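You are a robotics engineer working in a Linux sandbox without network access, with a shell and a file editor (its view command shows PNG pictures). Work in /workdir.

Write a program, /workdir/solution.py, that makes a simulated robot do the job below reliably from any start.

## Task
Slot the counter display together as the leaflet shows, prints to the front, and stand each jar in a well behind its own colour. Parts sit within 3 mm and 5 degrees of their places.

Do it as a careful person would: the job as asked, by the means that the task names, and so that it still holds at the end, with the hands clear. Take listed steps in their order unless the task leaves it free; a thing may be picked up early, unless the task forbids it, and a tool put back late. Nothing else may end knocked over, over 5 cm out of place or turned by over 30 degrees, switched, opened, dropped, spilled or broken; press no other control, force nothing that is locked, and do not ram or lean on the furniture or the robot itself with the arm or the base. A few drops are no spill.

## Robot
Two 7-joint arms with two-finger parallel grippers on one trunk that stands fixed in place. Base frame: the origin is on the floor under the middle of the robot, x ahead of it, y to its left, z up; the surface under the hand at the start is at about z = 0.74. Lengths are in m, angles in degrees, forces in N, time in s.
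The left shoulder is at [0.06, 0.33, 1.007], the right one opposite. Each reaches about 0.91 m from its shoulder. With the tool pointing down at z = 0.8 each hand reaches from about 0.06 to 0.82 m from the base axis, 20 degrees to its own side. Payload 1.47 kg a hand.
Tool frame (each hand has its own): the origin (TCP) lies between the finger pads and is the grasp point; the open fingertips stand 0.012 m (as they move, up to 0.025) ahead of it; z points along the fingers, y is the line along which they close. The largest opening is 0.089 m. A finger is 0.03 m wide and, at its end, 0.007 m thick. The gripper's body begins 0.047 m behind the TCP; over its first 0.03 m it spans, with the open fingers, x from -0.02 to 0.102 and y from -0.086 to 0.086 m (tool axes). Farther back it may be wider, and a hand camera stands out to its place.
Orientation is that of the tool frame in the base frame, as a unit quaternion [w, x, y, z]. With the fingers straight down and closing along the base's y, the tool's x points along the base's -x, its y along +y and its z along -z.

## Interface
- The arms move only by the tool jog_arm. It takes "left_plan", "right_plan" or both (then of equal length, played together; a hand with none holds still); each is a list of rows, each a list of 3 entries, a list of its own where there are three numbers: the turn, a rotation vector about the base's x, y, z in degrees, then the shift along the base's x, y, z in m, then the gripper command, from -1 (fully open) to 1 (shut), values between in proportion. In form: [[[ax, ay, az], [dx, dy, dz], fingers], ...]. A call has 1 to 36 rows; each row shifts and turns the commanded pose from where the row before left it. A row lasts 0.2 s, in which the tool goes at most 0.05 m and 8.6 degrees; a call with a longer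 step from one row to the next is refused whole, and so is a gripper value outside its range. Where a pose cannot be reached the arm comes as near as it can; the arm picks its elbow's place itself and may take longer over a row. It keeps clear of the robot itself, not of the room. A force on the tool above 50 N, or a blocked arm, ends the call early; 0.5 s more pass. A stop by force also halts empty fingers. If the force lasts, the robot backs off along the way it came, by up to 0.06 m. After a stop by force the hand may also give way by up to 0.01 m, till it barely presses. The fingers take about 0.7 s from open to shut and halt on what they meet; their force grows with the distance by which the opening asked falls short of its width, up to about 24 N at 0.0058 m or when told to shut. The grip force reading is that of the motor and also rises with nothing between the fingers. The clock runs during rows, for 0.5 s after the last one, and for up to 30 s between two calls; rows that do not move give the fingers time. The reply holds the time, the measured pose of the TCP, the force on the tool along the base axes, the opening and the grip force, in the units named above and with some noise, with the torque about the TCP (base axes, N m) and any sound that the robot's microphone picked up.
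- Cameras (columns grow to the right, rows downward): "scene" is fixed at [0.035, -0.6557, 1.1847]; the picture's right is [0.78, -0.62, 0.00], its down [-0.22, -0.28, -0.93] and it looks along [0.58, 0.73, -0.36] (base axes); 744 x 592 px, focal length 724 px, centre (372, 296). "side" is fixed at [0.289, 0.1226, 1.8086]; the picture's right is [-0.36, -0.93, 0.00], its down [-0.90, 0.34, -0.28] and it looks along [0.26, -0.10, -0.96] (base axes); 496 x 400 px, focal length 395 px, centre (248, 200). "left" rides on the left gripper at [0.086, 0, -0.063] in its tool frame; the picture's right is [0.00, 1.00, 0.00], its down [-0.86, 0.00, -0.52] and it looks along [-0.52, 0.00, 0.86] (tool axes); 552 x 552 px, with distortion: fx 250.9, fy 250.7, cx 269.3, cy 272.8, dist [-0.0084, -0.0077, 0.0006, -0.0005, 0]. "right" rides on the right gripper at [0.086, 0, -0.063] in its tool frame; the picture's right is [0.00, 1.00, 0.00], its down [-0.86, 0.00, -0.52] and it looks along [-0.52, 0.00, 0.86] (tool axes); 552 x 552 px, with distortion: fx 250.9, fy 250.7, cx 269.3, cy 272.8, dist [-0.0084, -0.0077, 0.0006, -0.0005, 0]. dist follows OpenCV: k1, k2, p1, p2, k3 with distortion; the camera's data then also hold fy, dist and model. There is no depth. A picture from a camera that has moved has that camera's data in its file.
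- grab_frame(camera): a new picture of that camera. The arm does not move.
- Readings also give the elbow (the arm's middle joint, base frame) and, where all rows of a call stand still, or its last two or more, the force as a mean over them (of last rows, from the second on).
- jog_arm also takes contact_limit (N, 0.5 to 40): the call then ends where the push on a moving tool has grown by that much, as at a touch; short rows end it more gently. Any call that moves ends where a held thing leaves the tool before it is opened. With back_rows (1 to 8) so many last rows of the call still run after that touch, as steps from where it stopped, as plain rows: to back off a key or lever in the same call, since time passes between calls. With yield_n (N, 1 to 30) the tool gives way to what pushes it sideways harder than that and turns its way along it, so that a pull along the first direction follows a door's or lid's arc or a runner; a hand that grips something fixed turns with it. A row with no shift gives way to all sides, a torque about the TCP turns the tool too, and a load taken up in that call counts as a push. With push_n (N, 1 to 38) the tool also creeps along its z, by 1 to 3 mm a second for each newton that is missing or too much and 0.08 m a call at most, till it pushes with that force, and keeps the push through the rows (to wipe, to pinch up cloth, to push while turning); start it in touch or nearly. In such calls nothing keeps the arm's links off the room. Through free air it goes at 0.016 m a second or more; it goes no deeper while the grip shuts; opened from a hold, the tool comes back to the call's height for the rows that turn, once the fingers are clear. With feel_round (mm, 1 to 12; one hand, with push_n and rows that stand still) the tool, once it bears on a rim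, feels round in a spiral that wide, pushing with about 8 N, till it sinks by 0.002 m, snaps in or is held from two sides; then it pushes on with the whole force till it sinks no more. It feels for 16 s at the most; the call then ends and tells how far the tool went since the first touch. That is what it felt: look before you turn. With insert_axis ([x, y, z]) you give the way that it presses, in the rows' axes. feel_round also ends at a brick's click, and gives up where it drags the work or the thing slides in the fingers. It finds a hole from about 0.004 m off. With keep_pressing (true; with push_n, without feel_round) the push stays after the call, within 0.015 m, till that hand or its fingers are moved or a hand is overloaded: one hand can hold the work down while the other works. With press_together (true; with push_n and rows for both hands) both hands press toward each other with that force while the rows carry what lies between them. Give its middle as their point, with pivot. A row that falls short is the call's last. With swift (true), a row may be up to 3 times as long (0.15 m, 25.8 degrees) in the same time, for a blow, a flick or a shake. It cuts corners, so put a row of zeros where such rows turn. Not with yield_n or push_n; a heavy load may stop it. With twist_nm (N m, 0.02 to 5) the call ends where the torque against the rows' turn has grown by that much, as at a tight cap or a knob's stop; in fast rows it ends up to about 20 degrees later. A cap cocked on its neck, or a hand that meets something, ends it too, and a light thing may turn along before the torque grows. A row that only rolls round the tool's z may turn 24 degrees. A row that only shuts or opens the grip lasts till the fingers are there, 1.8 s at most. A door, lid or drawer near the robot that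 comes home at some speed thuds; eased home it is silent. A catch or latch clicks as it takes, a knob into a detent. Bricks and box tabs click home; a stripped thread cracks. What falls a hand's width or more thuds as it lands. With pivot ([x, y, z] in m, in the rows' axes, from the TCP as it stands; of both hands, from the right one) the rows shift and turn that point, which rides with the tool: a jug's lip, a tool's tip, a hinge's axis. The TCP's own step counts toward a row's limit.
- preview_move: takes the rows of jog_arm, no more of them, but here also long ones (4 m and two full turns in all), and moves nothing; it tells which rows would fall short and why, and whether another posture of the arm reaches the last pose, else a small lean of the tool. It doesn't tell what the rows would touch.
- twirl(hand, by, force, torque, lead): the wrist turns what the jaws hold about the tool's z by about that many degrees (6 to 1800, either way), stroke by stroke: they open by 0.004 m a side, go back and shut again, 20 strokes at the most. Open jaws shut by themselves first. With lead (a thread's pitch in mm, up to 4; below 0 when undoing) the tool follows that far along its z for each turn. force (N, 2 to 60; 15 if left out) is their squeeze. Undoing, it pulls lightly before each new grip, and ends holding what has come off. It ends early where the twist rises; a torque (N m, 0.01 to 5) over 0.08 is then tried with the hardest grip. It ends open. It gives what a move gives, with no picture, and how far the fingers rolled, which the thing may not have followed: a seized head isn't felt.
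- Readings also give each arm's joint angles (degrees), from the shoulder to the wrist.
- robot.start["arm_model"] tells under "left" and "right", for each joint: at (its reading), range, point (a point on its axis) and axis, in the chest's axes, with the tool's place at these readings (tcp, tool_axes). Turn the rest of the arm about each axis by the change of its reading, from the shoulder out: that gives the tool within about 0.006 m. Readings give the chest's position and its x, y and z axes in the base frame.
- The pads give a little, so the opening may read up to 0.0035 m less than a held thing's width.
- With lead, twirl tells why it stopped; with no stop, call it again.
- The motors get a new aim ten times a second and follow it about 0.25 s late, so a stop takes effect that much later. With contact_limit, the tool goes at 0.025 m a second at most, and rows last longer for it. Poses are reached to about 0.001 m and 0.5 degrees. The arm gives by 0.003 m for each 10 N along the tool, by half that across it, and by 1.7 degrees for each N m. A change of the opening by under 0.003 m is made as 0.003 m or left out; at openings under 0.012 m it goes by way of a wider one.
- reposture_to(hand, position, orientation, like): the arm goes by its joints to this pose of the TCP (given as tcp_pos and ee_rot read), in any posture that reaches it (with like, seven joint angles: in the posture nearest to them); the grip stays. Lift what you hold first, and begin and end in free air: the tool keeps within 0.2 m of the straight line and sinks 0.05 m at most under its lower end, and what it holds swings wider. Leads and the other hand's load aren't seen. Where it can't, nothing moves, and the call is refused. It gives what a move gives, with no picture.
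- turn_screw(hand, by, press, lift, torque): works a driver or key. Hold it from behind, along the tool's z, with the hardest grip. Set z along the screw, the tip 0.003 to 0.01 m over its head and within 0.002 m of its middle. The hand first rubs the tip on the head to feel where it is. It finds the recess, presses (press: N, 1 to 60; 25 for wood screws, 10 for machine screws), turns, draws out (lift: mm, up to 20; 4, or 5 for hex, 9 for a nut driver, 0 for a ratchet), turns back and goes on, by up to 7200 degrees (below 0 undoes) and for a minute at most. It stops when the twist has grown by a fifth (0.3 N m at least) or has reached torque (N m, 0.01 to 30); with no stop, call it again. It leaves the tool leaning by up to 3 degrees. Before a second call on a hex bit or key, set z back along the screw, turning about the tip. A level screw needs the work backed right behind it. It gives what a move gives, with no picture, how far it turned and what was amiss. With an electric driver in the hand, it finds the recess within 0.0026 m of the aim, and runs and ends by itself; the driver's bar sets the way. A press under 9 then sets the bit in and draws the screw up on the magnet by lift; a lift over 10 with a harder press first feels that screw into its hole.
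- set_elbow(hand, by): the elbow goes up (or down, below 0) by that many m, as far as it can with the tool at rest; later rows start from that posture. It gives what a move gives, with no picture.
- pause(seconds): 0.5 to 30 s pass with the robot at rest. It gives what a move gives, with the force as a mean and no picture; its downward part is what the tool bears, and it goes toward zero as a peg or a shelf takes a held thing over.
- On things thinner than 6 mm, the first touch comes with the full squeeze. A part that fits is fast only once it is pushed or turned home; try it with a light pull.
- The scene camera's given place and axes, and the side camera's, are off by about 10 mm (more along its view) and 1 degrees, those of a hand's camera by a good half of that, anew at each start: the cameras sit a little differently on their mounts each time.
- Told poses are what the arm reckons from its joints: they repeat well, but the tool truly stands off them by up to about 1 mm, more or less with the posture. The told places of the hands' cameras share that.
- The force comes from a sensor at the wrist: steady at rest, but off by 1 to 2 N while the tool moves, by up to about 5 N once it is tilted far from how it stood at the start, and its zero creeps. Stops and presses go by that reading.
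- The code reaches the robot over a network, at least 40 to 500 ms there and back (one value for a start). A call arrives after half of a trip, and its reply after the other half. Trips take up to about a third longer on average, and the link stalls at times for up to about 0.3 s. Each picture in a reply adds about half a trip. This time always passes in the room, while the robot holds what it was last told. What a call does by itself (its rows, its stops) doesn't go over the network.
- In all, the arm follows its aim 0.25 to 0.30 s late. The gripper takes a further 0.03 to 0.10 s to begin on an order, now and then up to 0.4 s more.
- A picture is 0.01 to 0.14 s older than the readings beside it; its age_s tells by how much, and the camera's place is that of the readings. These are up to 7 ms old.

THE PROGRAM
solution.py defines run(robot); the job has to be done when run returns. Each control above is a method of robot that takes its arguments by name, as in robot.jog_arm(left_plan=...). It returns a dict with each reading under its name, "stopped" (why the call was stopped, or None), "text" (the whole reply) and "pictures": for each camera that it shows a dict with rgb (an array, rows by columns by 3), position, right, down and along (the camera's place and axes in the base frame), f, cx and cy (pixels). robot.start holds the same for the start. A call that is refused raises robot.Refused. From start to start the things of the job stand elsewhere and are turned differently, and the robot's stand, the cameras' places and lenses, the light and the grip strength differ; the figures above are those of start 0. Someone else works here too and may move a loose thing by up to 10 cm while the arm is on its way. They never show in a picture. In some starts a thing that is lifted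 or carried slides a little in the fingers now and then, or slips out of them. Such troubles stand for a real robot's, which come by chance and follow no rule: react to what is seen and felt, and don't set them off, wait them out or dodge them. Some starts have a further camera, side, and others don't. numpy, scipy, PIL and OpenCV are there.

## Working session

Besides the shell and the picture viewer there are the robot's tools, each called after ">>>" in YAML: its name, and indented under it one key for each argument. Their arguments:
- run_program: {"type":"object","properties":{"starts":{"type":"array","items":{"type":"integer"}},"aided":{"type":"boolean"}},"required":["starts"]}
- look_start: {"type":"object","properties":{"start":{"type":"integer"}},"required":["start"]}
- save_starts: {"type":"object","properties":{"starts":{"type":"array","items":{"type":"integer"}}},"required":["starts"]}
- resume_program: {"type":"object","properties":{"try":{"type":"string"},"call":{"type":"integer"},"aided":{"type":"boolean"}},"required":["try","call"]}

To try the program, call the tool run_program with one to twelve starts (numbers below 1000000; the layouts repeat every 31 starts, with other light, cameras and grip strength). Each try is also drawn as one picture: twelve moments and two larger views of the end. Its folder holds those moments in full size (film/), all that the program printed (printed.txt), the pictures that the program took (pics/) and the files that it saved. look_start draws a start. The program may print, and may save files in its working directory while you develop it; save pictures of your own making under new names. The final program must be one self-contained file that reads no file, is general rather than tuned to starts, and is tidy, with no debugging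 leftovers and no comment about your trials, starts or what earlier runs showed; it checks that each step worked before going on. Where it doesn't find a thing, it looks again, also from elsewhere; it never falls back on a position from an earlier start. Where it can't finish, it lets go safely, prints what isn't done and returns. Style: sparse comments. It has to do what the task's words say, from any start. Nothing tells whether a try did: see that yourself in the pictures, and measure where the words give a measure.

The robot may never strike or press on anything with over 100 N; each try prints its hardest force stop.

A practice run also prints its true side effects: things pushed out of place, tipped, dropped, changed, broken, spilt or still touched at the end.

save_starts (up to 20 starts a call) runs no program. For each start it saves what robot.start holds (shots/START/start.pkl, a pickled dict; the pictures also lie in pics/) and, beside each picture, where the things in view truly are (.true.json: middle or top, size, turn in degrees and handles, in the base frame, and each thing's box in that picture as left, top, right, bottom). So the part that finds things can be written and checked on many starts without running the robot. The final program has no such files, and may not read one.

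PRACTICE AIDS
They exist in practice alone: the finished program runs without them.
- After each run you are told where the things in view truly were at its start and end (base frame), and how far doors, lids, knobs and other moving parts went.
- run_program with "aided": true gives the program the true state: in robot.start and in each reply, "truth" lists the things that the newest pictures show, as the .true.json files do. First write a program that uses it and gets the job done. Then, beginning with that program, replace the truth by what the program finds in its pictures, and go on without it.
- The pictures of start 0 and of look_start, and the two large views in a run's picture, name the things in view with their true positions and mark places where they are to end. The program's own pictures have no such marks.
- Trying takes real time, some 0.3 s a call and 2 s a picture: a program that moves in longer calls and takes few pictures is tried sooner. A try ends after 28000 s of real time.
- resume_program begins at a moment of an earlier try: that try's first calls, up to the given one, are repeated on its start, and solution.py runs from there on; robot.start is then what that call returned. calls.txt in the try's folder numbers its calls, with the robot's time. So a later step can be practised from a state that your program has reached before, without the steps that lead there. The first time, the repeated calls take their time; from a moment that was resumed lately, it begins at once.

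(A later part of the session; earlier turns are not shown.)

```bash
cd /workdir && cat src/e_cell.py
```

```text
MAT = (-192, 100), (-423, 423), (-BASE_THICK - 9, -BASE_THICK)
# How far a thing may be off its estimate, in its own axes: at first sight, under the hand, and in the display
LOOSE = {"base": (9, 9, 9, 0.3, 0.3, 3), "side": (3, 2, 0.7, 2, 0.3, 1), "deck": (4, 4, 0.7, 0.3, 0.3, 2),
         "jar": (4, 4, 0.7, 0.2, 0.2, 0), **dict.fromkeys(CROSS_BOARDS, (2, 3, 0.7, 0.3, 2, 1))}
CLOSE = {**LOOSE, "side": (1, 2, 0.2, 2, 0.1, 1), **dict.fromkeys(CROSS_BOARDS, (2, 1, 0.2, 0.1, 2, 1))}
FITTED = {"base": None, "side": (0.4, 0.3, 0.2, 0.7, 0.1, 0.2), "deck": (0.5, 0.7, 0.3, 0.2, 0.3, 0.2),
          "jar": (0.7, 0.7, 0.5, 0.3, 0.3, 0), **dict.fromkeys(CROSS_BOARDS, (0.4, 0.6, 0.3, 0.2, 0.7, 0.2))}
ARM_ERROR = (0.5, 0.5, 0.5, 0.12, 0.12, 0.12)
PARTS = [(kind, None) for kind in (*CROSS_BOARDS, "side", "side", "deck", "deck")]
PARTS += 2 * [("jar", colour) for colour in HUES]


def overlaps(thing, things, depth=1):
    points = np.vstack([thing.shape.points, [T[:3, 3] for T, _ in thing.shape.boxes]])
    return Room(things).clearance(apply(thing.T, points)) < -depth


def showing(views, thing):
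    centre = apply(thing.T, thing.shape.points.mean(0))
    return [v for v in views if v.inside(v.project(centre), -20) and np.linalg.norm(v.camera[:3, 3] - centre) < 560]


def recognise(kind, colour, views, things, rests, centre, extent, count=1):
    """Things of a kind that show round a centre and are not among the known ones, the clearest first."""
    found = []
    for T in sweep(views, Thing(kind, np.eye(4), colour), rests, centre, extent, 3 + 2 * count):
        thing = Thing(kind, T, colour)
        seen = showing(views, thing)
        length = 0 if kind == "side" else 1
        ranges = {0: (5, 1), 1: (5, 1)} if kind == "jar" else {length: (24, 1.5), 1 - length: (4, 1), 5: (2, 1)}
        if search(seen, thing, things, nearby(T, ranges), 1.8, 100) > 0.2 and not overlaps(thing, things):
            share, points = fit(seen, {thing: LOOSE[kind]}, things)[thing]
            if share > 0.4 and points > 30:
                found.append((share, thing))
    kept = []
    for _, thing in sorted(found, key=lambda pair: -pair[0]):
        if not overlaps(thing, things + kept):
            kept.append(thing)
    return kept[:count]


def fallen(kind, colour, views, things, cloud, guesses):
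    """The pose, of any sort, in which a thing of this kind best explains a cloud of points, or None."""
    shape, best, most = SHAPES[kind], None, 50
    poses = list(jar_poses(views, Thing(kind, np.eye(4), colour), things, cloud, 3) if colour
                 else outline_poses(shape, cloud, 8))
    if kind == "deck":
        poses += [T @ pose(DECK_THICK * Z, 180 * Y) for T in poses[:3]]
    for T in poses + guesses:
        thing = Thing(kind, T, colour)
        if kind in CROSS_BOARDS and not print_shows(thing, views, things):
            thing.T = T @ pose(turn=180 * Z)
        ranges = {**dict.fromkeys(range(3), (4, 2)), **dict.fromkeys((3, 4) if colour else (), (8, 8))}
        search(views, thing, things, nearby(thing.T, ranges, shape.middle), 1.8, 80)
        share, points = fit(views, {thing: (5, 5, 5, 5, 5, 0 if colour else 5)}, things, (4, 3, 2, 1.5))[thing]
        if (share - 0.45) * points > most and not overlaps(thing, things, 3):
            best, most = thing.T, (share - 0.45) * points
    if colour and best is not None:
        return facing(best[:3, 3], best[:3, 2], np.cross(best[:3, 2], 0.3 * X - Z))
    return best


def holder(thing):
    """The blocks between which a board stands at the start."""
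    apart, half = {"side": (50, 3), "header": (61, 7)}.get(thing.kind, (70, 3))
    frame = thing.T @ pose(turn=(0, 0, 90 * (thing.kind == "side")))
    return [box((x * half, x * (half + 8.5)), (y - 9, y + 9), (0, 12), frame) for x in (1, -1) for y in (apart, -apart)]


def label_colours(front, views, things):
    """The colours printed on the front board, in the order of the wells."""
    strength = np.zeros((len(WELLS), len(HUES)))
    blockers = [b for thing in things for b in thing.boxes()]
    for view, (i, y) in itertools.product(views, enumerate(WELLS)):
        P = apply(front.T, [(-3, y + dy, z) for dy in range(-18, 19, 4) for z in range(14, 32, 3)])
        px = view.project(P)
        px = px[view.inside(px) & ~hidden(P, view.camera[:3, 3], blockers + view.hands)]
        strength[i] += [sample(view.layer(colour), px).sum() for colour in HUES]
    order = max(itertools.permutations(range(len(HUES))), key=lambda p: strength[range(len(WELLS)), p].sum())
    if (strength.argmax(1) != order).sum() > 1:
        raise Trouble("the colours on the front board can't be read")
    return [list(HUES)[k] for k in order]


class Cell:
    """Both hands, and what is known of the things round them."""

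    def __init__(self, robot):
        readings = dict(robot.start)
        self.hands = left, right = [Hand(robot, name, readings) for name in ("left", "right")]
        left.other, right.other = right, left
        self.base, self.things, self.leaflet = None, [], []
        self.fixtures = [box((330, 1200), (-700, 700), (TABLE, TABLE + 185))]

    def room(self, without=None, boxes=()):
        return Room([t for t in self.things if t is not without], [*self.fixtures, *self.leaflet, *boxes], TABLE)

    def way(self, hand, start, joints, goal):
        if Room(boxes=hand.other.bulk()).clearance(apply(goal, hand.points())) < 5:
            return None
        return clear_way(hand.arm, self.room(hand.held, hand.other.bulk()), hand.points(), start, joints, goal)

    def glide(self, hand, goal):
        way = self.way(hand, hand.aim, hand.joints, goal)
        if way is None or way and not hand.can(way):
            return False
        if not hand.move(way, 16 if hand.held else 30):
            raise Trouble(f"the {hand.name} hand was stopped on its way")
        return True

    def park(self, hand):
        if not hand.held:
            hand.open(13, wait=False)
        goals = [hand.ready(share * hand.joints[6])[0] for share in (1, 0.6, 0)]
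        if gap(hand.T, goals[0])[0] < 20 or any(self.glide(hand, goal) for goal in goals):
            return
        high = shifted(hand.aim, np.clip(goals[0][:3, 3] - hand.aim[:3, 3], (-150, -100, 0), (0, 100, 300)))
        hand.move(route(hand.arm, self.room(hand.held, hand.other.bulk()), hand.points(), hand.aim, high) or [])
        if hand.T[2, 3] < high[2, 3] - 40 or not hand.reposture(*hand.ready(0)):
            raise Trouble(f"the {hand.name} hand finds no way out")

    def travel(self, hand, goal):
        """Goes there directly, or by way of a fresh posture. Returns whether there was a way."""
        if self.glide(hand, goal):
            return True
        if hand.held:
            hand.raise_elbow()
            if self.glide(hand, goal):
                return True
        q = hand.arm.solve(goal)
        if hand.arm.margin(q) < 4 or self.way(hand, *hand.ready(q[6]), goal) is None:
            return False
        self.park(hand)
        return hand.reposture(*hand.ready(q[6])) and self.glide(hand, goal)

    def withdraw(self, hand, height, touch=8):
        """Goes up, or back along the fingers, whichever leaves more room."""
        room = self.room(hand.held)

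        def merit(way):
            steps = trace([hand.aim, *way], 5)[1:]
            return min(min(room.clearance(apply(T, hand.points())), hand.arm.spare(T) + 2) for T in steps)

        back = -hand.aim[:3, 2]
        ways = [[shifted(hand.aim, height * unit(Z + k * back) / max(0.6, unit(Z + k * back)[2]))] for k in (0, 1, 9)]
        return hand.move(max(ways, key=lambda way: round(merit(way))), 5, touch)

    def fits(self, hand, T, room):
        q = hand.arm.solve(T) if hand.arm.spare(T) > 10 else None
        return (hand.arm.margin(q) > 12 and room.clearance(apply(T, gripper_points(13))) > 16
                and room.clearance(hand.arm.link_points(q)) > 10)

    def glance(self, hand, target, swing, elevation, spin, distance=360):
        """Views of the target from the front, swung toward the hand's side: one, or none if it can't be had."""
        room = self.room(boxes=hand.other.bulk())
        for higher, further, turn in itertools.product((0, 10, 20), (0, 40), spin + np.array([0, 45, -45, 90, -90])):
            T = gaze(target, 180 - hand.side * swing, min(85, elevation + higher), distance + further, hand.side * turn)
            if self.fits(hand, T, room) and self.travel(hand, T):
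                return [hand.look()]
        return []

    def scan(self, hand, target, *angles):
        """A view of the target and some more from close beside it, to tell depth by."""
        views, start = self.glance(hand, target, *angles, 330), hand.aim
        for d in ((0, 55, 0), (-45, 0, -25), (0, -55, 0), (45, 0, 25)) if views else ():
            if len(views) < 4 and self.glide(hand, start @ pose(d)):
                views.append(hand.look())
        return views

    def calibrate(self, hand):
        """Finds the base and, from several views of it, how the camera sits on the hand."""
        rests = [pose((0, 0, TABLE + BASE_THICK + dz), (0, 0, a)) for dz in (0, 10, 20) for a in range(-9, 10, 3)]
        for x, y in ((600, 60), (650, -100), (650, 220), (500, 60)):
            if self.base:
                break
            views = self.glance(hand, np.array([x, y, TABLE]), 0, 62, 0, 380)
            if views:
                self.things = recognise("base", None, views, [], rests, (x, y), (220, 260))
                self.base = next(iter(self.things), None)
        if not self.base:
            raise Trouble("the base is not to be seen")
        views = []
        for angles in ((-5, 50, 0), (-15, 60, 180), (25, 72, 90), (65, 55, 0), (70, 60, 180), (25, 68, 270)):
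            for view in self.glance(hand, self.base.T[:3, 3], *angles, 340):
                seen = Thing("base", self.base.T)
                for extent, step, width in ((30, 3, 3), (4, 1, 1.5)):
                    search([view], seen, [], nearby(seen.T, dict.fromkeys(range(3), (extent, step))), width, 100)
                if fit([view], {seen: (5, 5, 5, 1, 1, 1)}, [])[seen][0] > 0.4:
                    view.error = inv(view.tool) @ self.base.T @ inv(seen.T) @ view.tool
                    views.append(view)
            fit(views, {self.base: LOOSE["base"]}, [], (3, 1.5), ARM_ERROR, [hand.mount], {hand.mount: NOMINAL_MOUNT})
        if len(views) < 3:
            raise Trouble(f"the {hand.name} camera can't be set by the base")
        return views

    def place_leaflet(self, face):
        self.leaflet = [box((0, 400), (-650, 190), (-60, 260), face)]

    def rests(self, kind, turn):
        """Ways that a thing may stand on the mat, turned by so much at most."""
        yaws = [0] if kind == "jar" else range(-turn, turn + 1, 3)
        return [pose((self.base.T[2, 3] - BASE_THICK) * Z, (turn_of(self.base.T)[2] + a) * Z) for a in yaws]

    def astray(self, thing):
        return not thing.upright() or abs(thing.T[2, 3] - self.base.T[2, 3] + BASE_THICK) > 4

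    def missing(self, views, things):
        """Those things that the views should show and don't."""
        found = fit(views, dict.fromkeys(things), self.things, (3,), slack=2.5)
        return [t for t in things if found[t][1] > 40 * len(views) and found[t][0] < 0.25]

    def inspect(self, centre):
        """Views of a place, and the points in them that no known thing explains."""
        hand = self.hands[int(centre[1] < 0)]
        self.park(hand.other)
        views = self.scan(hand, centre, 0, 72, 90)
        cloud = edge_cloud(views, np.arange(TABLE - 6, TABLE + 200, 3)) if len(views) > 2 else np.zeros((0, 3))
        for angles in ((40, 55, 0), (-30, 55, 0)):
            views += self.glance(hand, centre, *angles, 330)
        return views, cloud[cloud[:, 0] < self.base.T[0, 3] + 150]

    def seek(self, lost):
        """Looks for things that are not where they were, further and further round."""
        first = np.r_[lost[0].T[:2, 3], TABLE + 30]
        others = [apply(self.base.T, (x, y, 0)) for x in (-110, 20) for y in range(-400, 401, 200)]
        for centre in (first, *sorted(others, key=lambda p: np.linalg.norm(p - first))):
            self.things = [t for t in self.things if t not in lost]
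            views, cloud = self.inspect(centre)
            near = [t for t in self.things if np.linalg.norm(t.T[:2, 3] - centre[:2]) < 250]
            lost += self.missing(views, [t for t in near if t.kind == "jar" or not t.placed and t is not self.base])
            self.things = [t for t in self.things if t not in lost]
            for thing in lost if views else ():
                loose = cloud[Room(self.things, self.fixtures[1:], TABLE).depths(cloud) > 3]
                rests = self.rests(thing.kind, 45 if thing.kind == "deck" else 6)
                standing = recognise(thing.kind, thing.colour, views, self.things, rests, centre, (170, 170))
                T = fallen(thing.kind, thing.colour, views, self.things, loose, [t.T for t in standing])
                if T is not None:
                    thing.placed &= gap(thing.T, T)[0] < 3
                    thing.T = T
                    self.things.append(thing)
            lost = [t for t in lost if t not in self.things]
            if not lost:
                return
        for thing in lost:
            thing.placed = False

    def survey(self):
        """Finds the base and every part. Returns the colours on the front board."""
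        for hand in self.hands:
            hand.open(13, wait=False)
            hand.move([shifted(hand.T, max(1, 1080 - hand.T[2, 3]) * Z)])
            hand.reposture(*hand.ready(0))
        views = []
        for hand in self.hands:
            views += self.calibrate(hand)
            self.place_leaflet(self.base.T @ pose((130, 0, -BASE_THICK), (0, 15, 0)))
            for angles in ((0, 75, 90), (35, 55, 0), (-25, 50, 0)):
                views += self.glance(hand, apply(self.base.T, (-40, 290 * hand.side, 0)), *angles)
            self.park(hand)
        for offer in ((-120, 420), (0, 150), (-200, 100), (0, 450), None):
            missing = self.take_stock(views)
            if not missing:
                break
            if offer is None:
                raise Trouble(f"not found: {missing}")
            for hand in self.hands:
                views += self.glance(hand, apply(self.base.T, (offer[0], offer[1] * hand.side, 0)), 20, 70, 90)
                self.park(hand)
        mounts = [hand.mount for hand in self.hands]
        fit(views, {t: LOOSE[t.kind] for t in self.things}, self.things, (2.5, 1.5), ARM_ERROR, mounts,
            dict.fromkeys(mounts, NOMINAL_MOUNT))
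        self.fixtures = [box(*MAT, self.base.T), box((-102, 103), (-138, 138), (-BASE_THICK, -9), self.base.T)]
        for thing in self.things:
            thing.places.append(thing.T)
            self.fixtures += holder(thing) if thing.kind in ("side", *CROSS_BOARDS) else []
        return label_colours(next(t for t in self.things if t.kind == "front"), views, self.things)

    def take_stock(self, views):
        """Adds the parts that show in the views. Returns those still missing."""
        missing = []
        for kind, colour in dict.fromkeys(PARTS):
            count = PARTS.count((kind, colour)) - sum((t.kind, t.colour) == (kind, colour) for t in self.things)
            if count:
                rests, centre = self.rests(kind, 24 if kind == "deck" else 6), apply(self.base.T, (-60, 0, 0))
                found = recognise(kind, colour, views, self.things, rests, centre, (210, 480), count)
                self.things += found
                missing += [colour or kind] * (count - len(found))
        return missing
```

```bash
cd /workdir && cat src/f_job.py
```

```text
Step = namedtuple("Step", "name kind colour seat")
NUDGES = [(0, 0), (0, 0), (0.5, 0.5), (-0.5, -0.5), (0, 0), (1, -1), (-1, 1), (-0.5, 0.5), (0.5, -0.5),
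          (0, 1.5), (0, -1.5), (0, 0)]


def misfit(thing, seat):
    """How far the thing stands off its seat along x and y, and over it, at the worst points."""
    yaw = np.degrees(np.arctan2(*(inv(seat) @ thing.T)[1::-1, 0]))
    seat = seat @ pose(turn=(0, 0, {"jar": yaw, "deck": 180 * round(yaw / 180)}.get(thing.kind, 0)))
    points = thing.shape.points[thing.shape.points[:, 2] < 60]
    d = apply(thing.T, points) - apply(seat, points)
    return (*np.abs(d[:, :2]).max(0), d[:, 2].max())


class Job(Cell):
    def __init__(self, robot):
        super().__init__(robot)
        self.done, self.failed = {}, collections.defaultdict(list)

    def steps(self, colours):
        """The leaflet's steps. Each seat is worked out from the parts that it rests on."""
        def in_groove(y):
            def seat():
                first = self.done.get("left side board") if y < 0 else None
                drift = apply(inv(self.base.T) @ first.T, (0, 0, 40))[1] - SPAN if first else 0
                return self.base.T @ pose((0, y + np.clip(drift, -0.6, 0.6), -GROOVE_DEPTH))
            return seat

        def across(u, engaged, bottom):
            def seat():
                a, b = (apply(self.done[side + " side board"].T, (u, 0, engaged)) for side in ("left", "right"))
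                return facing((a + b) / 2, self.base.T[:3, 2], a - b) @ pose((0, 0, bottom - engaged))
            return seat

        def on(name, p):
            def seat():
                T = self.done[name].T
                return facing(T[:3, 3], T[:3, 2], T[:3, 1] * np.sign(T[:3, 1] @ self.base.T[:3, 1])) @ pose(p)
            return seat

        steps = [Step("left side board", "side", None, in_groove(SPAN)),
                 Step("right side board", "side", None, in_groove(-SPAN)),
                 Step("lower deck", "deck", None, across(-38.5, 54, 44)),
                 Step("upper deck", "deck", None, across(35, 99, 89)),
                 Step("back board", "back", None, across(68, 70, GROOVE_DEPTH)),
                 Step("riser", "riser", None, across(2, 70, GROOVE_DEPTH)),
                 Step("front board", "front", None, across(-70.5, 36, GROOVE_DEPTH)),
                 Step("header", "header", None, on("back board", (0, 0, 137.5)))]
        return steps + [Step(f"{colour} jar in the {deck}", "jar", colour, on(deck, (0, y, DECK_THICK - WELL_DEPTH)))
                        for deck in ("upper deck", "lower deck") for y, colour in zip(WELLS, colours)]

    def confirm(self, view, thing):
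        """Whether the thing still stands there, as far as the view tells. Its place is brought up to date."""
        before, across = thing.T, int(HANDLING[thing.kind].closing[1])
        if len(Edges(view, thing, self.things).P) < 15:
            return True
        ranges = {"jar": {0: (6, 1), 1: (6, 1)}, "deck": {0: (5, 1), 1: (5, 1), 5: (2, 1)}}
        ranges, slack = ranges.get(thing.kind, {across: (1, 1), 4 - across: (4, 0.5)}), CLOSE[thing.kind]
        if self.astray(thing):
            ranges, slack = dict.fromkeys(range(3), (3, 1.5)), (1.5, 1.5, 1.5, 1, 1, thing.kind != "jar")
        search([view], thing, self.things, nearby(before, ranges), 2)
        if fit([view], {thing: slack}, self.things, priors={thing: before})[thing][0] > 0.4:
            return True
        thing.T = before
        return False

    def strays(self, hand, thing):
        """Looks at a thing and its loose neighbours, and returns those that are gone."""
        view, ahead = hand.look(), apply(hand.T, [(0, 0, 50)])
        near = [t for t in self.things if t is not thing and t.kind in ("jar", "deck") and not t.placed
                and Room([t]).clearance(ahead, far=130) < 130]
        return [thing] * (not self.confirm(view, thing)) + self.missing([view], near)

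    def fetch(self, leg):
        """Picks the thing up. Returns False if things have moved and it takes a new plan."""
        hand, thing, above = leg.hand, leg.thing, leg.grip.depth + APPROACH

        def tool(distance):
            return backed_off(thing.T @ leg.take.stance, leg.grip, distance)

        self.park(hand.other)
        if not self.travel(hand, tool(above)):
            raise Trouble("there is no way to it")
        hand.open(leg.take.opening)
        gone = self.strays(hand, thing)
        if gone:
            self.seek(gone)
            return False
        if hand.move([tool(above), tool(0)], 4, touch=6) and self.confirm(hand.look(), thing):
            if leg.grip.depth < 4:
                hand.move([tool(-1)], 2)
            if gap(hand.T, tool(0))[0] < 4 and hand.pinch(thing, leg.grip):
                thing.places.append(hand.T @ hand.grasp)
                if not self.withdraw(hand, LIFT, 15):
                    raise Trouble("it does not lift")
                return True
            hand.open(leg.take.opening)
        hand.move([tool(above)], 4, touch=8)
        self.seek([thing])
        raise Trouble("it could not be gripped")

    def hand_over(self, giver, taker):
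        """Passes the held thing to the other hand."""
        hand, thing, above = taker.hand, taker.thing, taker.grip.depth + APPROACH

        def tool(distance):
            return backed_off(thing.T @ taker.take.stance, taker.grip, distance)

        self.park(hand)
        if not self.travel(giver.hand, giver.put @ inv(giver.hand.grasp)):
            raise Trouble("there is no way to the other hand")
        if not any(self.travel(hand, tool(above + more)) for more in (30, 55, 85)):
            raise Trouble("the other hand can't come to it")
        hand.open(taker.take.opening)
        for distance in (above - 8, 0):
            self.gauge(giver.hand)
            reached = hand.move([tool(above - 8), tool(distance)], 5, touch=5)
        if reached and hand.pinch(thing, taker.grip):
            giver.hand.open(openings(giver.grip.width)[1])
            hand, taker = giver.hand, giver
        else:
            hand.open(taker.take.opening)
        away = thing.T[:3, :3] @ (taker.take.stance[:3, :3] @ taker.grip.out)
        hand.move([shifted(hand.aim, (taker.grip.depth + APPROACH + 45) * away)], 6, touch=8)
        self.park(hand)
        if giver.hand.held:
            raise Trouble("the other hand could not grip it")

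    def post(self, hand, thing, seat):
        """Brings the free hand to where its camera sees the thing go in, face on."""
        worker = hand.other
        low = shifted(seat, HANDLING[thing.kind].mouth * Z)
        points = apply(low, thing.shape.points[::len(thing.shape.points) // 60])
        target, face = points.mean(0), self.base.T[:3, int(thing.kind == "side")]
        lowered = [(shifted(T, (seat - thing.T)[:3, 3]), half) for T, half in worker.bulk()]
        room = self.room(boxes=worker.bulk() + lowered)
        blockers = [b for t in self.things if t is not thing for b in t.boxes()]
        blockers += [(low @ inv(worker.grasp) @ T, half) for T, half in gripper_boxes(worker.opening)]
        options = []
        for place in itertools.product(range(60, 301, 15), (28, 42, 56), (230, 290)):
            eye = apply(gaze(target, *place, 0), NOMINAL_MOUNT[:3, 3])
            cost = 3 - 3 * abs(unit(target - eye) @ face) + 4 * hidden(points, eye, blockers).mean() + place[2] / 120
            options += [(cost + 0.3 * (spin % 180 > 0), gaze(target, *place, spin)) for spin in range(0, 360, 45)]
        options.sort(key=lambda option: option[0])
        fitting = (T for _, T in options if self.fits(hand, T, room))
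        if not any(self.travel(hand, T) for T in itertools.islice(fitting, 20)):
            raise Trouble("there is no place to watch from")

    def measure(self, hand, thing, slack, poses, prior):
        """Finds the thing and what it goes into in the pictures of both hands."""
        views = [hand.look(), hand.other.look()]
        targets = {t: FITTED[t.kind] for t in self.things if t is self.base or t.placed and t.kind != "jar"}
        before, best = {t: t.T for t in (*targets, thing)}, None
        for searching in (False, True):
            if searching:
                search(views, thing, self.things, poses, 2)
            found = fit(views, {**targets, thing: slack}, self.things, (3.5, 2, 1.5), ARM_ERROR, priors={thing: prior})
            if best is None or found[thing][0] > best[0][0] + 0.03:
                best = found[thing], {t: t.T for t in before if t is thing or found[t][0] > 0.55}
            for t, T in before.items():
                t.T = T
            if best[0][0] > 0.8:
                break
        (share, points), after = best
        if share < 0.4 or points < 30:
            return False
        for t, T in after.items():
            t.T = T
        return True

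    def gauge(self, hand):
        """Measures how the thing sits in the fingers."""
        if not hand.holding():
            raise Trouble("it has slipped out")
        thing, closing = hand.held, np.abs(hand.hold.tool[:3, 1]).round()
        firm = closing @ HANDLING[thing.kind].closing
        slack = np.r_[np.where(closing, 0.7, 4), np.where(closing, 3, 0.2 if firm else 2.5)]
        slack[5] *= thing.kind != "jar"
        grasp = squared(hand.hold, hand.grasp) if firm else hand.grasp
        poses = nearby(hand.T, {0: (12, 2), 2: (12, 2), 4: (8, 1)}, (0, 0, 15))
        if not firm:
            poses = np.vstack([poses, nearby(hand.T, {3: (8, 1), 4: (20, 1.5), 5: (4, 1)}, (0, 0, 20))])
        if not self.measure(hand, thing, slack, poses @ grasp, hand.T @ grasp):
            raise Trouble("it is not seen in the hand")
        hand.grasp = inv(hand.T) @ thing.T

    def insert(self, leg, step):
        """Lines the held thing up over its seat, lets it in as far as the fingers can go, and lets go."""
        hand, thing, how, site = leg.hand, leg.thing, HANDLING[step.kind], leg.put

        def tool(rise, nudge=(0, 0)):
            return shifted(step.seat() @ site.stance, (*nudge, rise)) @ inv(hand.grasp)

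        extra = (8,) if step.kind == "jar" else (24, 12)
        high = how.hover + next((h for h in extra if hand.arm.spare(tool(how.hover + h)) > 8), 0)
        if step.kind == "jar":
            across = apply(inv(self.base.T), [thing.T[:3, 3], step.seat()[:3, 3]])[:, 1]
            if abs(across[0]) > 170:
                self.glide(hand, shifted(tool(high), (170 * np.sign(across[0]) - across[1]) * self.base.T[:3, 1]))
        if not self.travel(hand, tool(high)):
            raise Trouble("there is no way to its place")
        self.post(hand.other, thing, step.seat() @ site.stance)
        self.gauge(hand)
        site = put_site(hand.arm, self.room(thing), thing, step.seat(), leg.grip._replace(tool=inv(hand.grasp)), 40) or site
        hand.move([tool(high), tool(how.hover), tool(how.mouth + 6)], 4, touch=5)
        for attempt, nudge in enumerate(NUDGES):
            self.gauge(hand)
            end = site.rise or -0.5
            hand.move([tool(how.mouth + 5, nudge), tool(how.mouth + 2, nudge), tool(end, nudge)], 1.4, touch=5)
            self.gauge(hand)
            x, y, over = misfit(thing, step.seat() @ site.stance)
            in_line = x < 3 and y < (0.6 + 0.2 * attempt if thing.kind == "side" else 3)
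            if in_line and over < min(site.rise + 3, how.mouth - 2.5):
                hand.open(site.opening)
                self.withdraw(hand, leg.grip.depth + APPROACH - 6)
                return
            hand.move([shifted(hand.aim, (how.mouth + 6 - min(over, how.mouth)) * Z)], 3)
        raise Trouble("it does not go in")

    def settle(self, leg, step):
        """Checks that the thing sits home, and presses it with the shut fingertips if it stands high."""
        hand, thing, how = leg.hand, leg.thing, HANDLING[step.kind]
        slack = (1.5, 1.5, 6, 1.5, 1.5, 0.7 * (thing.kind != "jar"))
        for force in (6, 12, None):
            poses = np.array([shifted(thing.T, -h * Z) for h in np.arange(max(0, misfit(thing, step.seat())[2]) + 2)])
            if not self.measure(hand, thing, slack, poses, thing.T):
                break
            x, y, over = misfit(thing, step.seat())
            if max(x, y) > 3 or over > how.mouth:
                break
            if over < 2:
                return
            if force:
                home = shifted(thing.T @ inv(hand.grasp), (leg.grip.depth - over - 1) * Z)
                hand.open(0)
                hand.move([shifted(home, (over + 6) * Z), home], 1.4, touch=force)
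                hand.move([shifted(home, (APPROACH - 4) * Z)], 4)
        raise Trouble("it does not sit right")

    def put_back(self, hand):
        """Sets the held thing down where it has rested before, or else right under the hand."""
        thing, opening, end = hand.held, openings(hand.hold.width)[0], None
        for goal in (T @ inv(hand.grasp) for T in thing.places[::-1]):
            if end is None and hand.holding() and self.room(thing).clearance(apply(goal, gripper_points(opening))) > -1:
                with contextlib.suppress(Trouble):
                    self.park(hand.other)
                    end = shifted(goal, -Z) if self.travel(hand, shifted(goal, LIFT * Z)) else None
        if hand.holding():
            lowest = apply(thing.T, thing.shape.points)[:, 2].min()
            hand.move([shifted(hand.aim, (TABLE - lowest) * Z) if end is None else end], 2, touch=5)
            hand.open(opening)

    def recover(self):
        """Frees the hands after a step went wrong, and finds what they had."""
        for hand in self.hands:
            thing = hand.held
            if thing:
                self.put_back(hand)
                hand.held = None
                self.withdraw(hand, 50)
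                self.seek([thing])
        self.done = {name: thing for name, thing in self.done.items() if thing.placed}

    def plan(self, step):
        """A way to do the step; one that clears up a fallen thing comes first."""
        things = [t for t in self.things if (t.kind, t.colour) == (step.kind, step.colour) and not t.placed]
        seat, failed = step.seat(), self.failed[step.name]
        for group in (*([t] for t in things if self.astray(t)), [t for t in things if not self.astray(t)]):
            legs = group and direct_plan(self.hands, [(t, self.room(t)) for t in group], seat, failed)
            if group and (not legs or legs[0].cost > 20):
                legs = relay_plan(self.hands, group[0], self.room(group[0]), seat, failed, self.base.T[:3, 3]) or legs
            if legs:
                return legs
        raise Trouble("no grip fits" if things else "it is not to be seen")

    def do(self, step):
        """Makes several attempts at a step."""
        for attempts_left in range(4, -1, -1):
            legs = self.plan(step)
            try:
                if self.fetch(legs[0]):
                    for giver, taker in zip(legs, legs[1:]):
                        self.hand_over(giver, taker)
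                    self.insert(legs[-1], step)
                    self.settle(legs[-1], step)
                    legs[0].thing.placed, self.done[step.name] = True, legs[0].thing
                    return
            except Trouble:
                self.failed[step.name] += legs
                self.recover()
                if not attempts_left:
                    raise


def run(robot):
    job, steps = Job(robot), None
    try:
        steps = job.steps(job.survey())
    except Trouble as trouble:
        print(f"Nothing is done: {trouble}.")
    for _, stage in itertools.groupby(steps or (), key=lambda step: (step.kind, step.name.split(" in ")[-1] * (step.kind == "jar"))):
        stage = list(stage)
        for step in 2 * stage:
            try:
                if step.name not in job.done:
                    job.do(step)
            except Trouble as trouble:
                print(f"Trouble with the {step.name}: {trouble}.")
        if step.kind != "jar" and any(step.name not in job.done for step in stage):
            break
    for hand in job.hands:
        with contextlib.suppress(Trouble):
            job.park(hand)
    for step in steps or ():
        if step.name not in job.done:
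            print(f"Not done: the {step.name}.")
```

```bash
cd /workdir && cat harness.py && cat ed.py ev.sh lg.sh build.sh && cat t16.py t15.py t5.py fv.py
```

```text
# ---- dev harness (not part of the final program) ----
import pickle as _pickle, time as _time, os as _os, traceback as _tb, json as _json
np.set_printoptions(precision=1, suppress=True, linewidth=200)
_CFG = _json.load(open("/workdir/cfg.json")) if _os.path.exists("/workdir/cfg.json") else {}
_S = dict(calls=0, t0=_time.time(), pics=0, job=None, rt=0)
_START = (_os.getcwd().rsplit("start", 1) + [""])[1]
_log = open("log.txt", "w", buffering=1)


_rec = open("rec.pkl", "wb")


def _swivel(r, h):
    hand = _S["job"].hands[h == "right"]
    P = hand.arm.frames(np.radians(r[h + "_joint angles"]))[1]
    u = unit(P[5] - P[1])
    side = unit(np.cross(Z, u))
    return hand.side * np.degrees(np.arctan2((P[3] - P[1]) @ side, (P[3] - P[1]) @ np.cross(u, side)))


def L(*a):
    print("[%d %.0fs]" % (_S["calls"], _S["rt"]), *a, file=_log)


def _inject(f, k):
    job, key = _S["job"], "left_plan" if "left_plan" in k else "right_plan"
    rows, hand = k[key], _S["job"].hands[key == "right_plan"] if _S["job"] else None
    if not (_S.get("drop") and hand.held and "contact_limit" not in k and sum(np.linalg.norm(r[1]) for r in rows) > 0.09):
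        return f(**k)
    _S["drop"] = False
    r = int(_S["rng"].integers(1, max(2, int(len(rows) * 0.75))))
    wide = float(np.clip(1 - 2 * (hand.opening + 12) / 88.8, -1, 1))
    f(**{key: rows[:r] + [[a, b, wide] for a, b, _ in rows[r:r + 3]] + [[[0, 0, 0], [0, 0, 0], wide]] * 3})
    _S["calls"] += 1
    reply = dict(f(**{key: [[[0, 0, 0], [0, 0, 0], 1.0]] * 3}))
    reply["stopped"] = "INJECTED: the held thing left the tool"
    return reply


class _Spy:
    def __init__(self, robot):
        self._r = robot

    def __getattr__(self, name):
        f = getattr(self._r, name)
        if name in ("start", "Refused"):
            return f

        def call(**k):
            _S["calls"] += 1
            try:
                r = _inject(f, k) if name == "jog_arm" else f(**k)
            except Exception as e:
                L("  REFUSED", name, str(e)[:200])
                raise
            _S["rt"] = r.get("time_s", _S["rt"])
            _S["last"] = r
            _pickle.dump((name, k, {a: b for a, b in r.items() if a != "pictures"}), _rec)
            _rec.flush()
            if name == "preview_move":
                if "fall short" in r["text"]:
                    L("  preview:", r["text"][:300].replace("\n", " "))
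            elif name != "grab_frame":
                h = k.get("hand") or ("left" if "left_plan" in k else "right")
                sound = [l for l in r["text"].split("\n") if "sound" in l.lower() or "heard" in l.lower()]
                L("  %s %s n%d%s" % (name[:3], h[0], len(k.get(h + "_plan", [])), " c%g" % k["contact_limit"] if "contact_limit" in k else ""),
                  np.array(r[h + "_tcp_pos"]) * 1e3, "F", np.array(r[h + "_wrist_force"]), "w%.1f" % (r[h + "_opening"] * 1e3),
                  "sw %d J7 %d" % (_swivel(r, h), r[h + "_joint angles"][6]), r["stopped"] or "", *sound)
            return r
        return call


def _wrap(cls, name, show=lambda a, r: ""):
    f = getattr(cls, name)

    def g(*a, **k):
        t = _time.process_time()
        r = f(*a, **k)
        L(name, show(a, r), "cpu %.1f" % (_time.process_time() - t))
        return r
    setattr(cls, name, g)


def _p(T):
    return np.r_[T[:3, 3], turn_of(T)]


_look = Hand.look


def _look2(self):
    v = _look(self)
    _S["pics"] += 1
    v.id = _S["calls"]
    cv2.imwrite("v%d.png" % v.id, np.clip(v.rgb, 0, 255).astype(np.uint8)[..., ::-1])
    v.truth = _S["last"].get("truth")
    return v


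Hand.look = _look2
_fit = fit


def fit(views, targets, things, *a, **k):
    before = {t: t.T for t in targets}
    r = _fit(views, targets, things, *a, **k)
    if len(views) <= 2 and _S.get("surveyed") and targets or len(targets) > 10 and not _S.get("surveyed"):
        L("   fit", [v.id for v in views], "; ".join("%s %.2f/%d %s" % (t.colour or t.kind, *r[t], offset(before[t], t.T) if targets[t] is not None and (not t.placed or np.abs(offset(before[t], t.T)).max() > 0.45) else "") for t in targets),
          "err", *[_p(v.error) for v in views[:2] if np.abs(_p(v.error)).max() > 0])
    if len(views) <= 2 and _S.get("surveyed") or len(targets) > 10:
        _pickle.dump(dict(views=[dict(id=v.id, tool=v.tool, mount=v.mount.T, error=v.error, hands=v.hands, f=v.f, centre=v.centre, dist=v.dist, truth=v.truth) for v in views],
                          things=[(t.kind, t.colour, t.T, t.placed, t in targets) for t in {*things, *targets}]), open("fit%d.pkl" % _S["calls"], "wb"))
    return r


_misfit = misfit


def misfit(thing, seat):
    r = _misfit(thing, seat)
    L("   misfit %.1f %.1f %.1f" % r, offset(seat, thing.T), "at", _p(thing.T))
    return r


def _legs(a, legs):
    out = ["thing %s" % _p(legs[0].thing.T)]
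    for p in legs:
        out.append("%s c%.1f w%d tip %s z %s y %s take w%d %s" % (p.hand.name, p.cost, p.grip.width, apply(p.grip.tool, (0, 0, 24.7)), p.grip.tool[:3, 2], p.grip.tool[:3, 1], p.take.opening, turn_of(p.take.stance))
                   + (" put h%.1f %s" % (p.put.rise, turn_of(p.put.stance)) if p is legs[-1] else " meet %s" % _p(p.put)))
    if len(legs) > 1:
        _print("relay%d" % len(legs), end="; ")
    return "\n      ".join(out)


_wrap(Job, "plan", _legs)
_fallen = fallen


def fallen(kind, colour, views, things, cloud, guesses):
    t = _time.process_time()
    T = _fallen(kind, colour, views, things, cloud, guesses)
    thing = Thing(kind, np.eye(4) if T is None else T, colour)
    names = {'side': 'side board', 'deck': 'deck', 'front': 'front board', 'riser': 'riser', 'back': 'back board', 'header': 'header'}
    true = {tuple(x["centre"]): x for v in views for x in v.truth or [] if (colour or names[kind]) in x["name"]}
    c = apply(thing.T, (thing.shape.points.min(0) + thing.shape.points.max(0)) / 2)
    L("FALLEN", colour or kind, "NONE" if T is None else "%s tilt %d" % (c, np.degrees(np.arccos(T[2, 2]))), "true", [(np.round(np.array(k) * 1e3).tolist(), x.get("tilt")) for k, x in true.items()],
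      [v.id for v in views], "cpu %.1f" % (_time.process_time() - t))
    _pickle.dump(dict(views=[_view(v) for v in views], things=[(t.kind, t.colour, t.T, t.placed, t is thing) for t in (*things, thing)], fixtures=_S["job"].fixtures, cloud=cloud, guesses=guesses),
                 open("fit%d.pkl" % _S["calls"], "wb"))
    return T


def _view(v):
    return dict(id=v.id, tool=v.tool, mount=v.mount.T, error=v.error, hands=v.hands, f=v.f, centre=v.centre, dist=v.dist, truth=v.truth)


_wrap(Cell, "calibrate", lambda a, r: "%s n%d mount %s base %s" % (a[1].name, len(r), offset(NOMINAL_MOUNT, a[1].mount.T), _p(a[0].base.T)))
_wrap(Cell, "take_stock", lambda a, r: str(r))
_wrap(Cell, "travel", lambda a, r: "%s %s" % (a[1].name, r))
_wrap(Job, "post", lambda a, r: "eye %s" % (apply(a[1].T, NOMINAL_MOUNT[:3, 3]) - a[3][:3, 3]))
_wrap(Job, "seek", lambda a, r: "%s" % [t.colour or t.kind for t in a[1]])
_wrap(Job, "hand_over")
_wrap(Job, "put_back")
_wrap(Job, "gauge", lambda a, r: "grasp %s" % _p(inv(a[1].grasp)))
_recover = Job.recover


def _recover2(self):
    import sys
    L("RECOVER", repr(sys.exc_info()[1]))
    print("R%d:%s" % (_S["calls"], "".join(w[0] for w in str(sys.exc_info()[1]).split())), end="; ")
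    return _recover(self)


Job.recover = _recover2
_do, _survey, _run = Job.do, Job.survey, run


def _dump(job):
    _pickle.dump(dict(things=[(t.kind, t.colour, t.T, t.placed) for t in job.things], places=[t.places for t in job.things], done={k: job.things.index(t) for k, t in job.done.items()},
                      fixtures=job.fixtures, leaflet=job.leaflet, colours=_S["colours"], calls=_S["calls"],
                      hands=[(h.mount.T, h.aim, h.grip) for h in job.hands]), open("state%d.pkl" % _S["calls"], "wb"))


def _survey2(self):
    _S["job"] = self
    if _CFG.get("resume"):
        s = _pickle.load(open(_CFG["resume"], "rb"))
        for (kind, colour, T, placed), places in zip(s["things"], s["places"]):
            self.things.append(Thing(kind, T, colour))
            self.things[-1].placed, self.things[-1].places = placed, places
        self.base, self.fixtures, self.leaflet = self.things[0], s["fixtures"], s["leaflet"]
        self.done = {k: self.things[i] for k, i in s["done"].items()}
        for h, (m, aim, grip) in zip(self.hands, s["hands"]):
            h.mount.T, h.aim, h.grip = m, aim, grip
        _S["calls"], _S["colours"] = s["calls"], s["colours"]
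    else:
        _S["colours"] = _survey(self)
        L("survey", _S["colours"], *[offset(NOMINAL_MOUNT, h.mount.T) for h in self.hands])
        for t in self.things:
            L("  ", t.kind, t.colour or "", _p(t.T))
    _S["surveyed"] = True
    return _S["colours"]


def _do2(self, step):
    if step.name in self.done:
        return
    _dump(self)
    if len(self.done) >= _CFG.get("stop", 99):
        raise SystemExit
    fresh = step.name not in _S.setdefault("seen", set())
    _S["seen"].add(step.name)
    _S["step"] = _S.get("step", len(self.done) - 1) + fresh
    if "rng" not in _S:
        seed = int(abs(self.hands[0].robot.start["left_tcp_pos"][0] * 1e4 + self.hands[0].robot.start["right_tcp_pos"][1] * 1e7))
        _S["rng"] = np.random.default_rng(seed + _CFG.get("seed", 0))
    _S["drop"] = fresh and _S["step"] in _CFG.get("drop", {}).get(_START, _CFG.get("drop", {}).get("all", []))
    if _S["step"] >= _CFG.get("until", {}).get(_START, 99):
        raise SystemExit
    L("STEP", len(self.done), step.name, "real %.0f" % (_time.time() - _S["t0"]))
    if step.kind == "header" and "back board" not in self.done:
        return
    try:
        return _do(self, step)
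    except _Skip:
        pass


Job.survey, Job.do = _survey2, _do2


_print = print


def print(*a, **k):
    if a and str(a[0]).startswith("Not done"):
        return
    _print(*a, **k)


class _Skip(Exception):
    pass


def run(robot):
    try:
        _run(_Spy(robot))
    except SystemExit:
        pass
    except Exception:
        L(_tb.format_exc())
        print(_tb.format_exc()[-200:])
    print("done", len(_S["job"].done), "real %.0f" % (_time.time() - _S["t0"]))
    L("cwd", _os.getcwd())
    L("END real %.0f cpu %.0f pics %d" % (_time.time() - _S["t0"], _time.process_time(), _S["pics"]))
    if _S["job"] and _S["job"].things:
        _pickle.dump([(t.kind, t.colour, t.T, t.placed) for t in _S["job"].things], open("end.pkl", "wb"))
A,B,C,D,E,F=['/workdir/src/'+n+'.py' for n in('a_shapes','b_vision','c_motion','d_grasps','e_cell','f_job')]
H='/workdir/harness.py'
def sub(f,a,b,n=1):
    s=open(f).read(); assert s.count(a)>=1,(f,a); assert n==0 or s.count(a)==1,('many',f,a); open(f,'w').write(s.replace(a,b))
#!/bin/bash
# ev.sh run [from-call] [to-call] [width] : key events
f=$(ls -d /workdir/runs/$1*/ | head -1)log.txt
awk -v a=${2:-0} -v b=${3:-99999} '/^\[/{n=substr($1,2)+0} n>=a && n<=b' $f | grep -E "STEP|\] plan|^      |RECOVER|FALLEN|left the tool|REFUSED|preview:|travel .* False|Error" | sed 's/  */ /g; s/\[ /[/g; s/ \]/]/g; s/-0\. /0 /g; s/0\. /0 /g; s/ cpu [0-9.]*$//; s/ [0-9]*s\]/]/; s/ sw [-0-9]* / /; s/\.0,/,/g; s/\.0\]/]/g; s/ \[[0-9, ]*\]$//; s/ real [0-9]*//' | uniq | cut -c1-${4:-170}
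#!/bin/bash
# lg.sh run [from-regex] [n] [width]
f=$(ls -d /workdir/runs/$1*/ | head -1)log.txt
awk -v pat="${2:-.}" '$0 ~ pat {p=1} p' $f | grep -v "travel .* True" | grep -v "gauge grasp" | sed 's/  */ /g; s/\[ /[/g; s/ \]/]/g; s/-0\. /0 /g; s/0\. /0 /g; s/ cpu 0\.[0-9]$//; s/ [0-9]*s\]/]/; s/ sw [-0-9]* / /; s/ err .*//; s/ err$//' | sed -E ':a; s/(\] |; )[a-z]+ [0-9.]+\/[0-9]+ ; /\1/; ta' | cut -c1-${4:-220} | head -${3:-80}
#!/bin/bash
cd /workdir
cat src/[a-z]_*.py > solution.py
[ "$1" = dev ] && cat harness.py >> solution.py
python3 -c "import solution" && rm -f log.txt
from fv import *
run,n=sys.argv[1],int(sys.argv[2])
views,things,(t,)=loadfit(run,n)
ims=[draw(v,[t],things,4,around(v,[t],36)) for v in views]
T0=t.T
t.T=pose((*apply(T0,(0,0,28))[:2],749)); print(fit(views,{t:(5,5,.3,.1,.1,0)},things,(4,3,2,1.5))[t],t.T[:3,3])
ims+=[draw(v,[t],things,4,around(v,[t],36)) for v in views]
print(fit(views,{t:(5,5,5,5,5,0)},things,(4,3,2,1.5))[t],t.T[:3,3],turn_of(t.T))
t.T=T0; print(fit(views,{t:None},things,(1.5,))[t])
save('g',grid([cv2.resize(i,(200,200)) for i in ims],6))
"""offline: plans for saved fallen cases"""
from t5 import *
def show(legs):
    return ' | '.join("%s c%.1f w%d tip%s z%s y%s o%d%s"%(p.hand.name[0],p.cost,p.grip.width,apply(p.grip.tool,(0,0,24.7)).round(),p.grip.tool[:3,2].round(1),p.grip.tool[:3,1].round(),p.take.opening,
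        ' h%.0f'%p.put.rise if p is legs[-1] else ' meet%s'%p.put[:3,3].round()) for p in legs).replace('. ',' ').replace('.]',']').replace('  ',' ').replace('-0 ','0 ').replace('-0]','0]')
def plan(j,t,S):
    t0=time.time(); seat=j.base.T@S
    legs=direct_plan(j.hands,[(t,j.room(t))],seat,[]); t1=time.time()
    if not legs or legs[0].cost>20: legs=relay_plan(j.hands,t,j.room(t),seat,[],j.base.T[:3,3]) or legs
    return legs,'%.0f+%.0fs'%(t1-t0,time.time()-t1)
def seat_for(j,k,c):
    for kk,cc,S in STEPS:
        if (kk,cc)==(k,c) and not any(o.kind==k and o.placed and gap(o.T,j.base.T@S)[0]<8 for o in j.things): return S
if __name__=='__main__':
  for f in sorted(glob.glob('v/case_*.pkl')):
    i,th,(k,c,T)=pickle.load(open(f,'rb'))
    if len(sys.argv)>1 and k not in sys.argv[1:]: continue
    j=job(i); j.things=[]
    for kk,cc,TT,p in th: j.things.append(Thing(kk,TT,cc)); j.things[-1].placed=p
    j.base=[o for o in j.things if o.kind=='base'][0]; t=Thing(k,T,c); j.things.append(t)
    legs,tm=plan(j,t,seat_for(j,k,c))
    print(f[11:-4],k,tm,show(legs) if legs else 'NONE',flush=True)
from dev import *
import time,sys
KIND={'stepped side board':'side','jar deck':'deck','low front board':'front','riser board':'riser','tall back board':'back','header sign':'header'}
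def world(i):
    th=[]
    for t in truth(i):
        k=KIND.get(t['name'],'jar'); c=np.array(t['centre'])*1e3
        yaw=0 if k=='jar' else (t['yaw']+180)%180-90
        th.append(Thing(k,pose((c[0],c[1],749),(0,0,yaw)),t['name'].split()[0] if k=='jar' else None))
    b=[t for t in th if t.kind=='back'][0].T
    return Thing('base',pose((b[0,3]-82,b[1,3]-285,769))),th
class FakeRobot:
    def __init__(s,st): s.start=st
def job(i):
    j=Job(FakeRobot(load(i))); base,th=world(i); j.base=base; j.things=[base]+th
    j.place_leaflet(base.T@pose((130,0,-20),(0,15,0)))
    j.fixtures=[box(*MAT,base.T),box((-102, 103), (-138, 138), (-BASE_THICK, -9), base.T)]+[b for t in th if t.kind not in('jar','deck') for b in holder(t)]
    return j
STEPS=[('side',None,pose((0,110,-14))),('side',None,pose((0,-110,-14))),('deck',None,pose((-38.5,0,30))),('deck',None,pose((35,0,75))),('back',None,pose((68,0,0))),('riser',None,pose((2,0,0))),('front',None,pose((-70.5,0,0))),('header',None,pose((68,0,137.5)))]
STEPS+=[('jar',c,pose((x,y,z))) for x,z in((35,79),(-38.5,34)) for y,c in zip(WELLS,HUES)]
if __name__=='__main__':
  verbose='-v' in sys.argv
  for i in [int(a) for a in sys.argv[1:] if a!='-v']:
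    j=job(i); B=j.base.T; line=[]
    print('start',i,B[:2,3],end='\n' if verbose else ' ')
    for k,c,S in STEPS:
        t0=time.time()
        ch=[(t,j.room(t)) for t in j.things if t.kind==k and t.colour==c and not t.placed]
        p=direct_plan(j.hands,ch,B@S,[])
        if not p: line.append(k+':NONE'); t=ch[0][0]
        else:
            p=p[0]; t=p.thing; g=p.grip.tool; tilt=np.degrees(np.arctan2(g[0,2]+g[1,2],-g[2,2])); tip=apply(g,(0,0,24.7))
            h=p.hand; h.held,h.grasp=t,inv(g); h.readings[h.name+'_opening']=p.grip.width/1e3
            o=h.other; T,q=o.ready(0); o.readings[o.name+'_tcp_pos']=T[:3,3]/1e3; o.readings[o.name+'_ee_rot']=np.roll(Rotation.from_matrix(T[:3,:3]).as_quat(),1); o.readings[o.name+'_joint angles']=np.degrees(q)
            a=shifted(t.T@p.take.stance@g,20*Z); w=j.way(h,a,h.arm.solve(a,p.take.joints),shifted(B@S@p.put.stance@g,HANDLING[k].hover*Z)); h.held=None
            line.append('%s%.0f%s'%(h.name[0],p.cost,'' if w else '!'))
            if verbose: print('  %-6s %-5s c%.1f tip%s tilt%3.0f cam%+d take c%.1f w%d %s sp%d| put c%.1f h%.1f %s sp%d way %s %.1fs'%(k,p.hand.name,p.cost,tip.round(),tilt,np.sign(g[0,0]+g[1,0]),p.take.cost,p.take.opening,turn_of(p.take.stance)[1:].round(),p.hand.arm.spare(t.T@p.take.stance@g),p.put.cost,p.put.rise,turn_of(p.put.stance)[1:].round(),p.hand.arm.spare(B@S@p.put.stance@g),w and len(w),time.time()-t0))
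        t.T=B@S; t.placed=True
    print(*line)
from dev import *
import sys
def loadfit(run,n):
    d='/workdir/runs/'+run if run.endswith('/') else glob.glob('/workdir/runs/%s*'%run)[0]; r=pickle.load(open(f'{d}/fit{n}.pkl','rb')); views=[]
    for w in r['views']:
        m=Mount(); m.T=w['mount']
        pic=dict(rgb=np.zeros((552,552,3),np.uint8),f=w['f'][0],fy=w['f'][1],cx=w['centre'][0]+.5,cy=w['centre'][1]+.5,dist=w['dist'])
        v=View(pic,w['tool'],m,w['hands']); v.error=w['error']; v.id=w['id']; v.truth=w['truth']
        v.rgb=cv2.imread(f"{d}/v{w['id']}.png")[...,::-1].astype(np.float32); views.append(v)
    things=[];targets=[]
    for k,c,T,p,tg in r['things']:
        t=Thing(k,T,c); t.placed=p; things.append(t)
        if tg: targets.append(t)
    return views,things,targets
def around(v,ts,half):
    px=np.vstack([v.project(apply(t.T,t.shape.points)) for t in ts]); px=px[v.inside(px)]
    c=552-(px.min(0)+px.max(0))/2 if len(px) else np.array([276,276]); c=np.clip(c,half,552-half).astype(int)
    return (c[0]-half,c[1]-half,c[0]+half,c[1]+half)
if __name__=='__main__':
    run=sys.argv[1]; half=int(sys.argv[2]); ims=[]
    for n in sys.argv[3:]:
        views,things,targets=loadfit(run,n)
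        focus=[t for t in targets if not t.placed and t.kind!='base'] or targets
        s=max(1,round(260/half))
        ims+=[draw(v,targets,things,s,around(v,focus,half)) for v in views[:4]]
    save('f',grid(ims,2))
```

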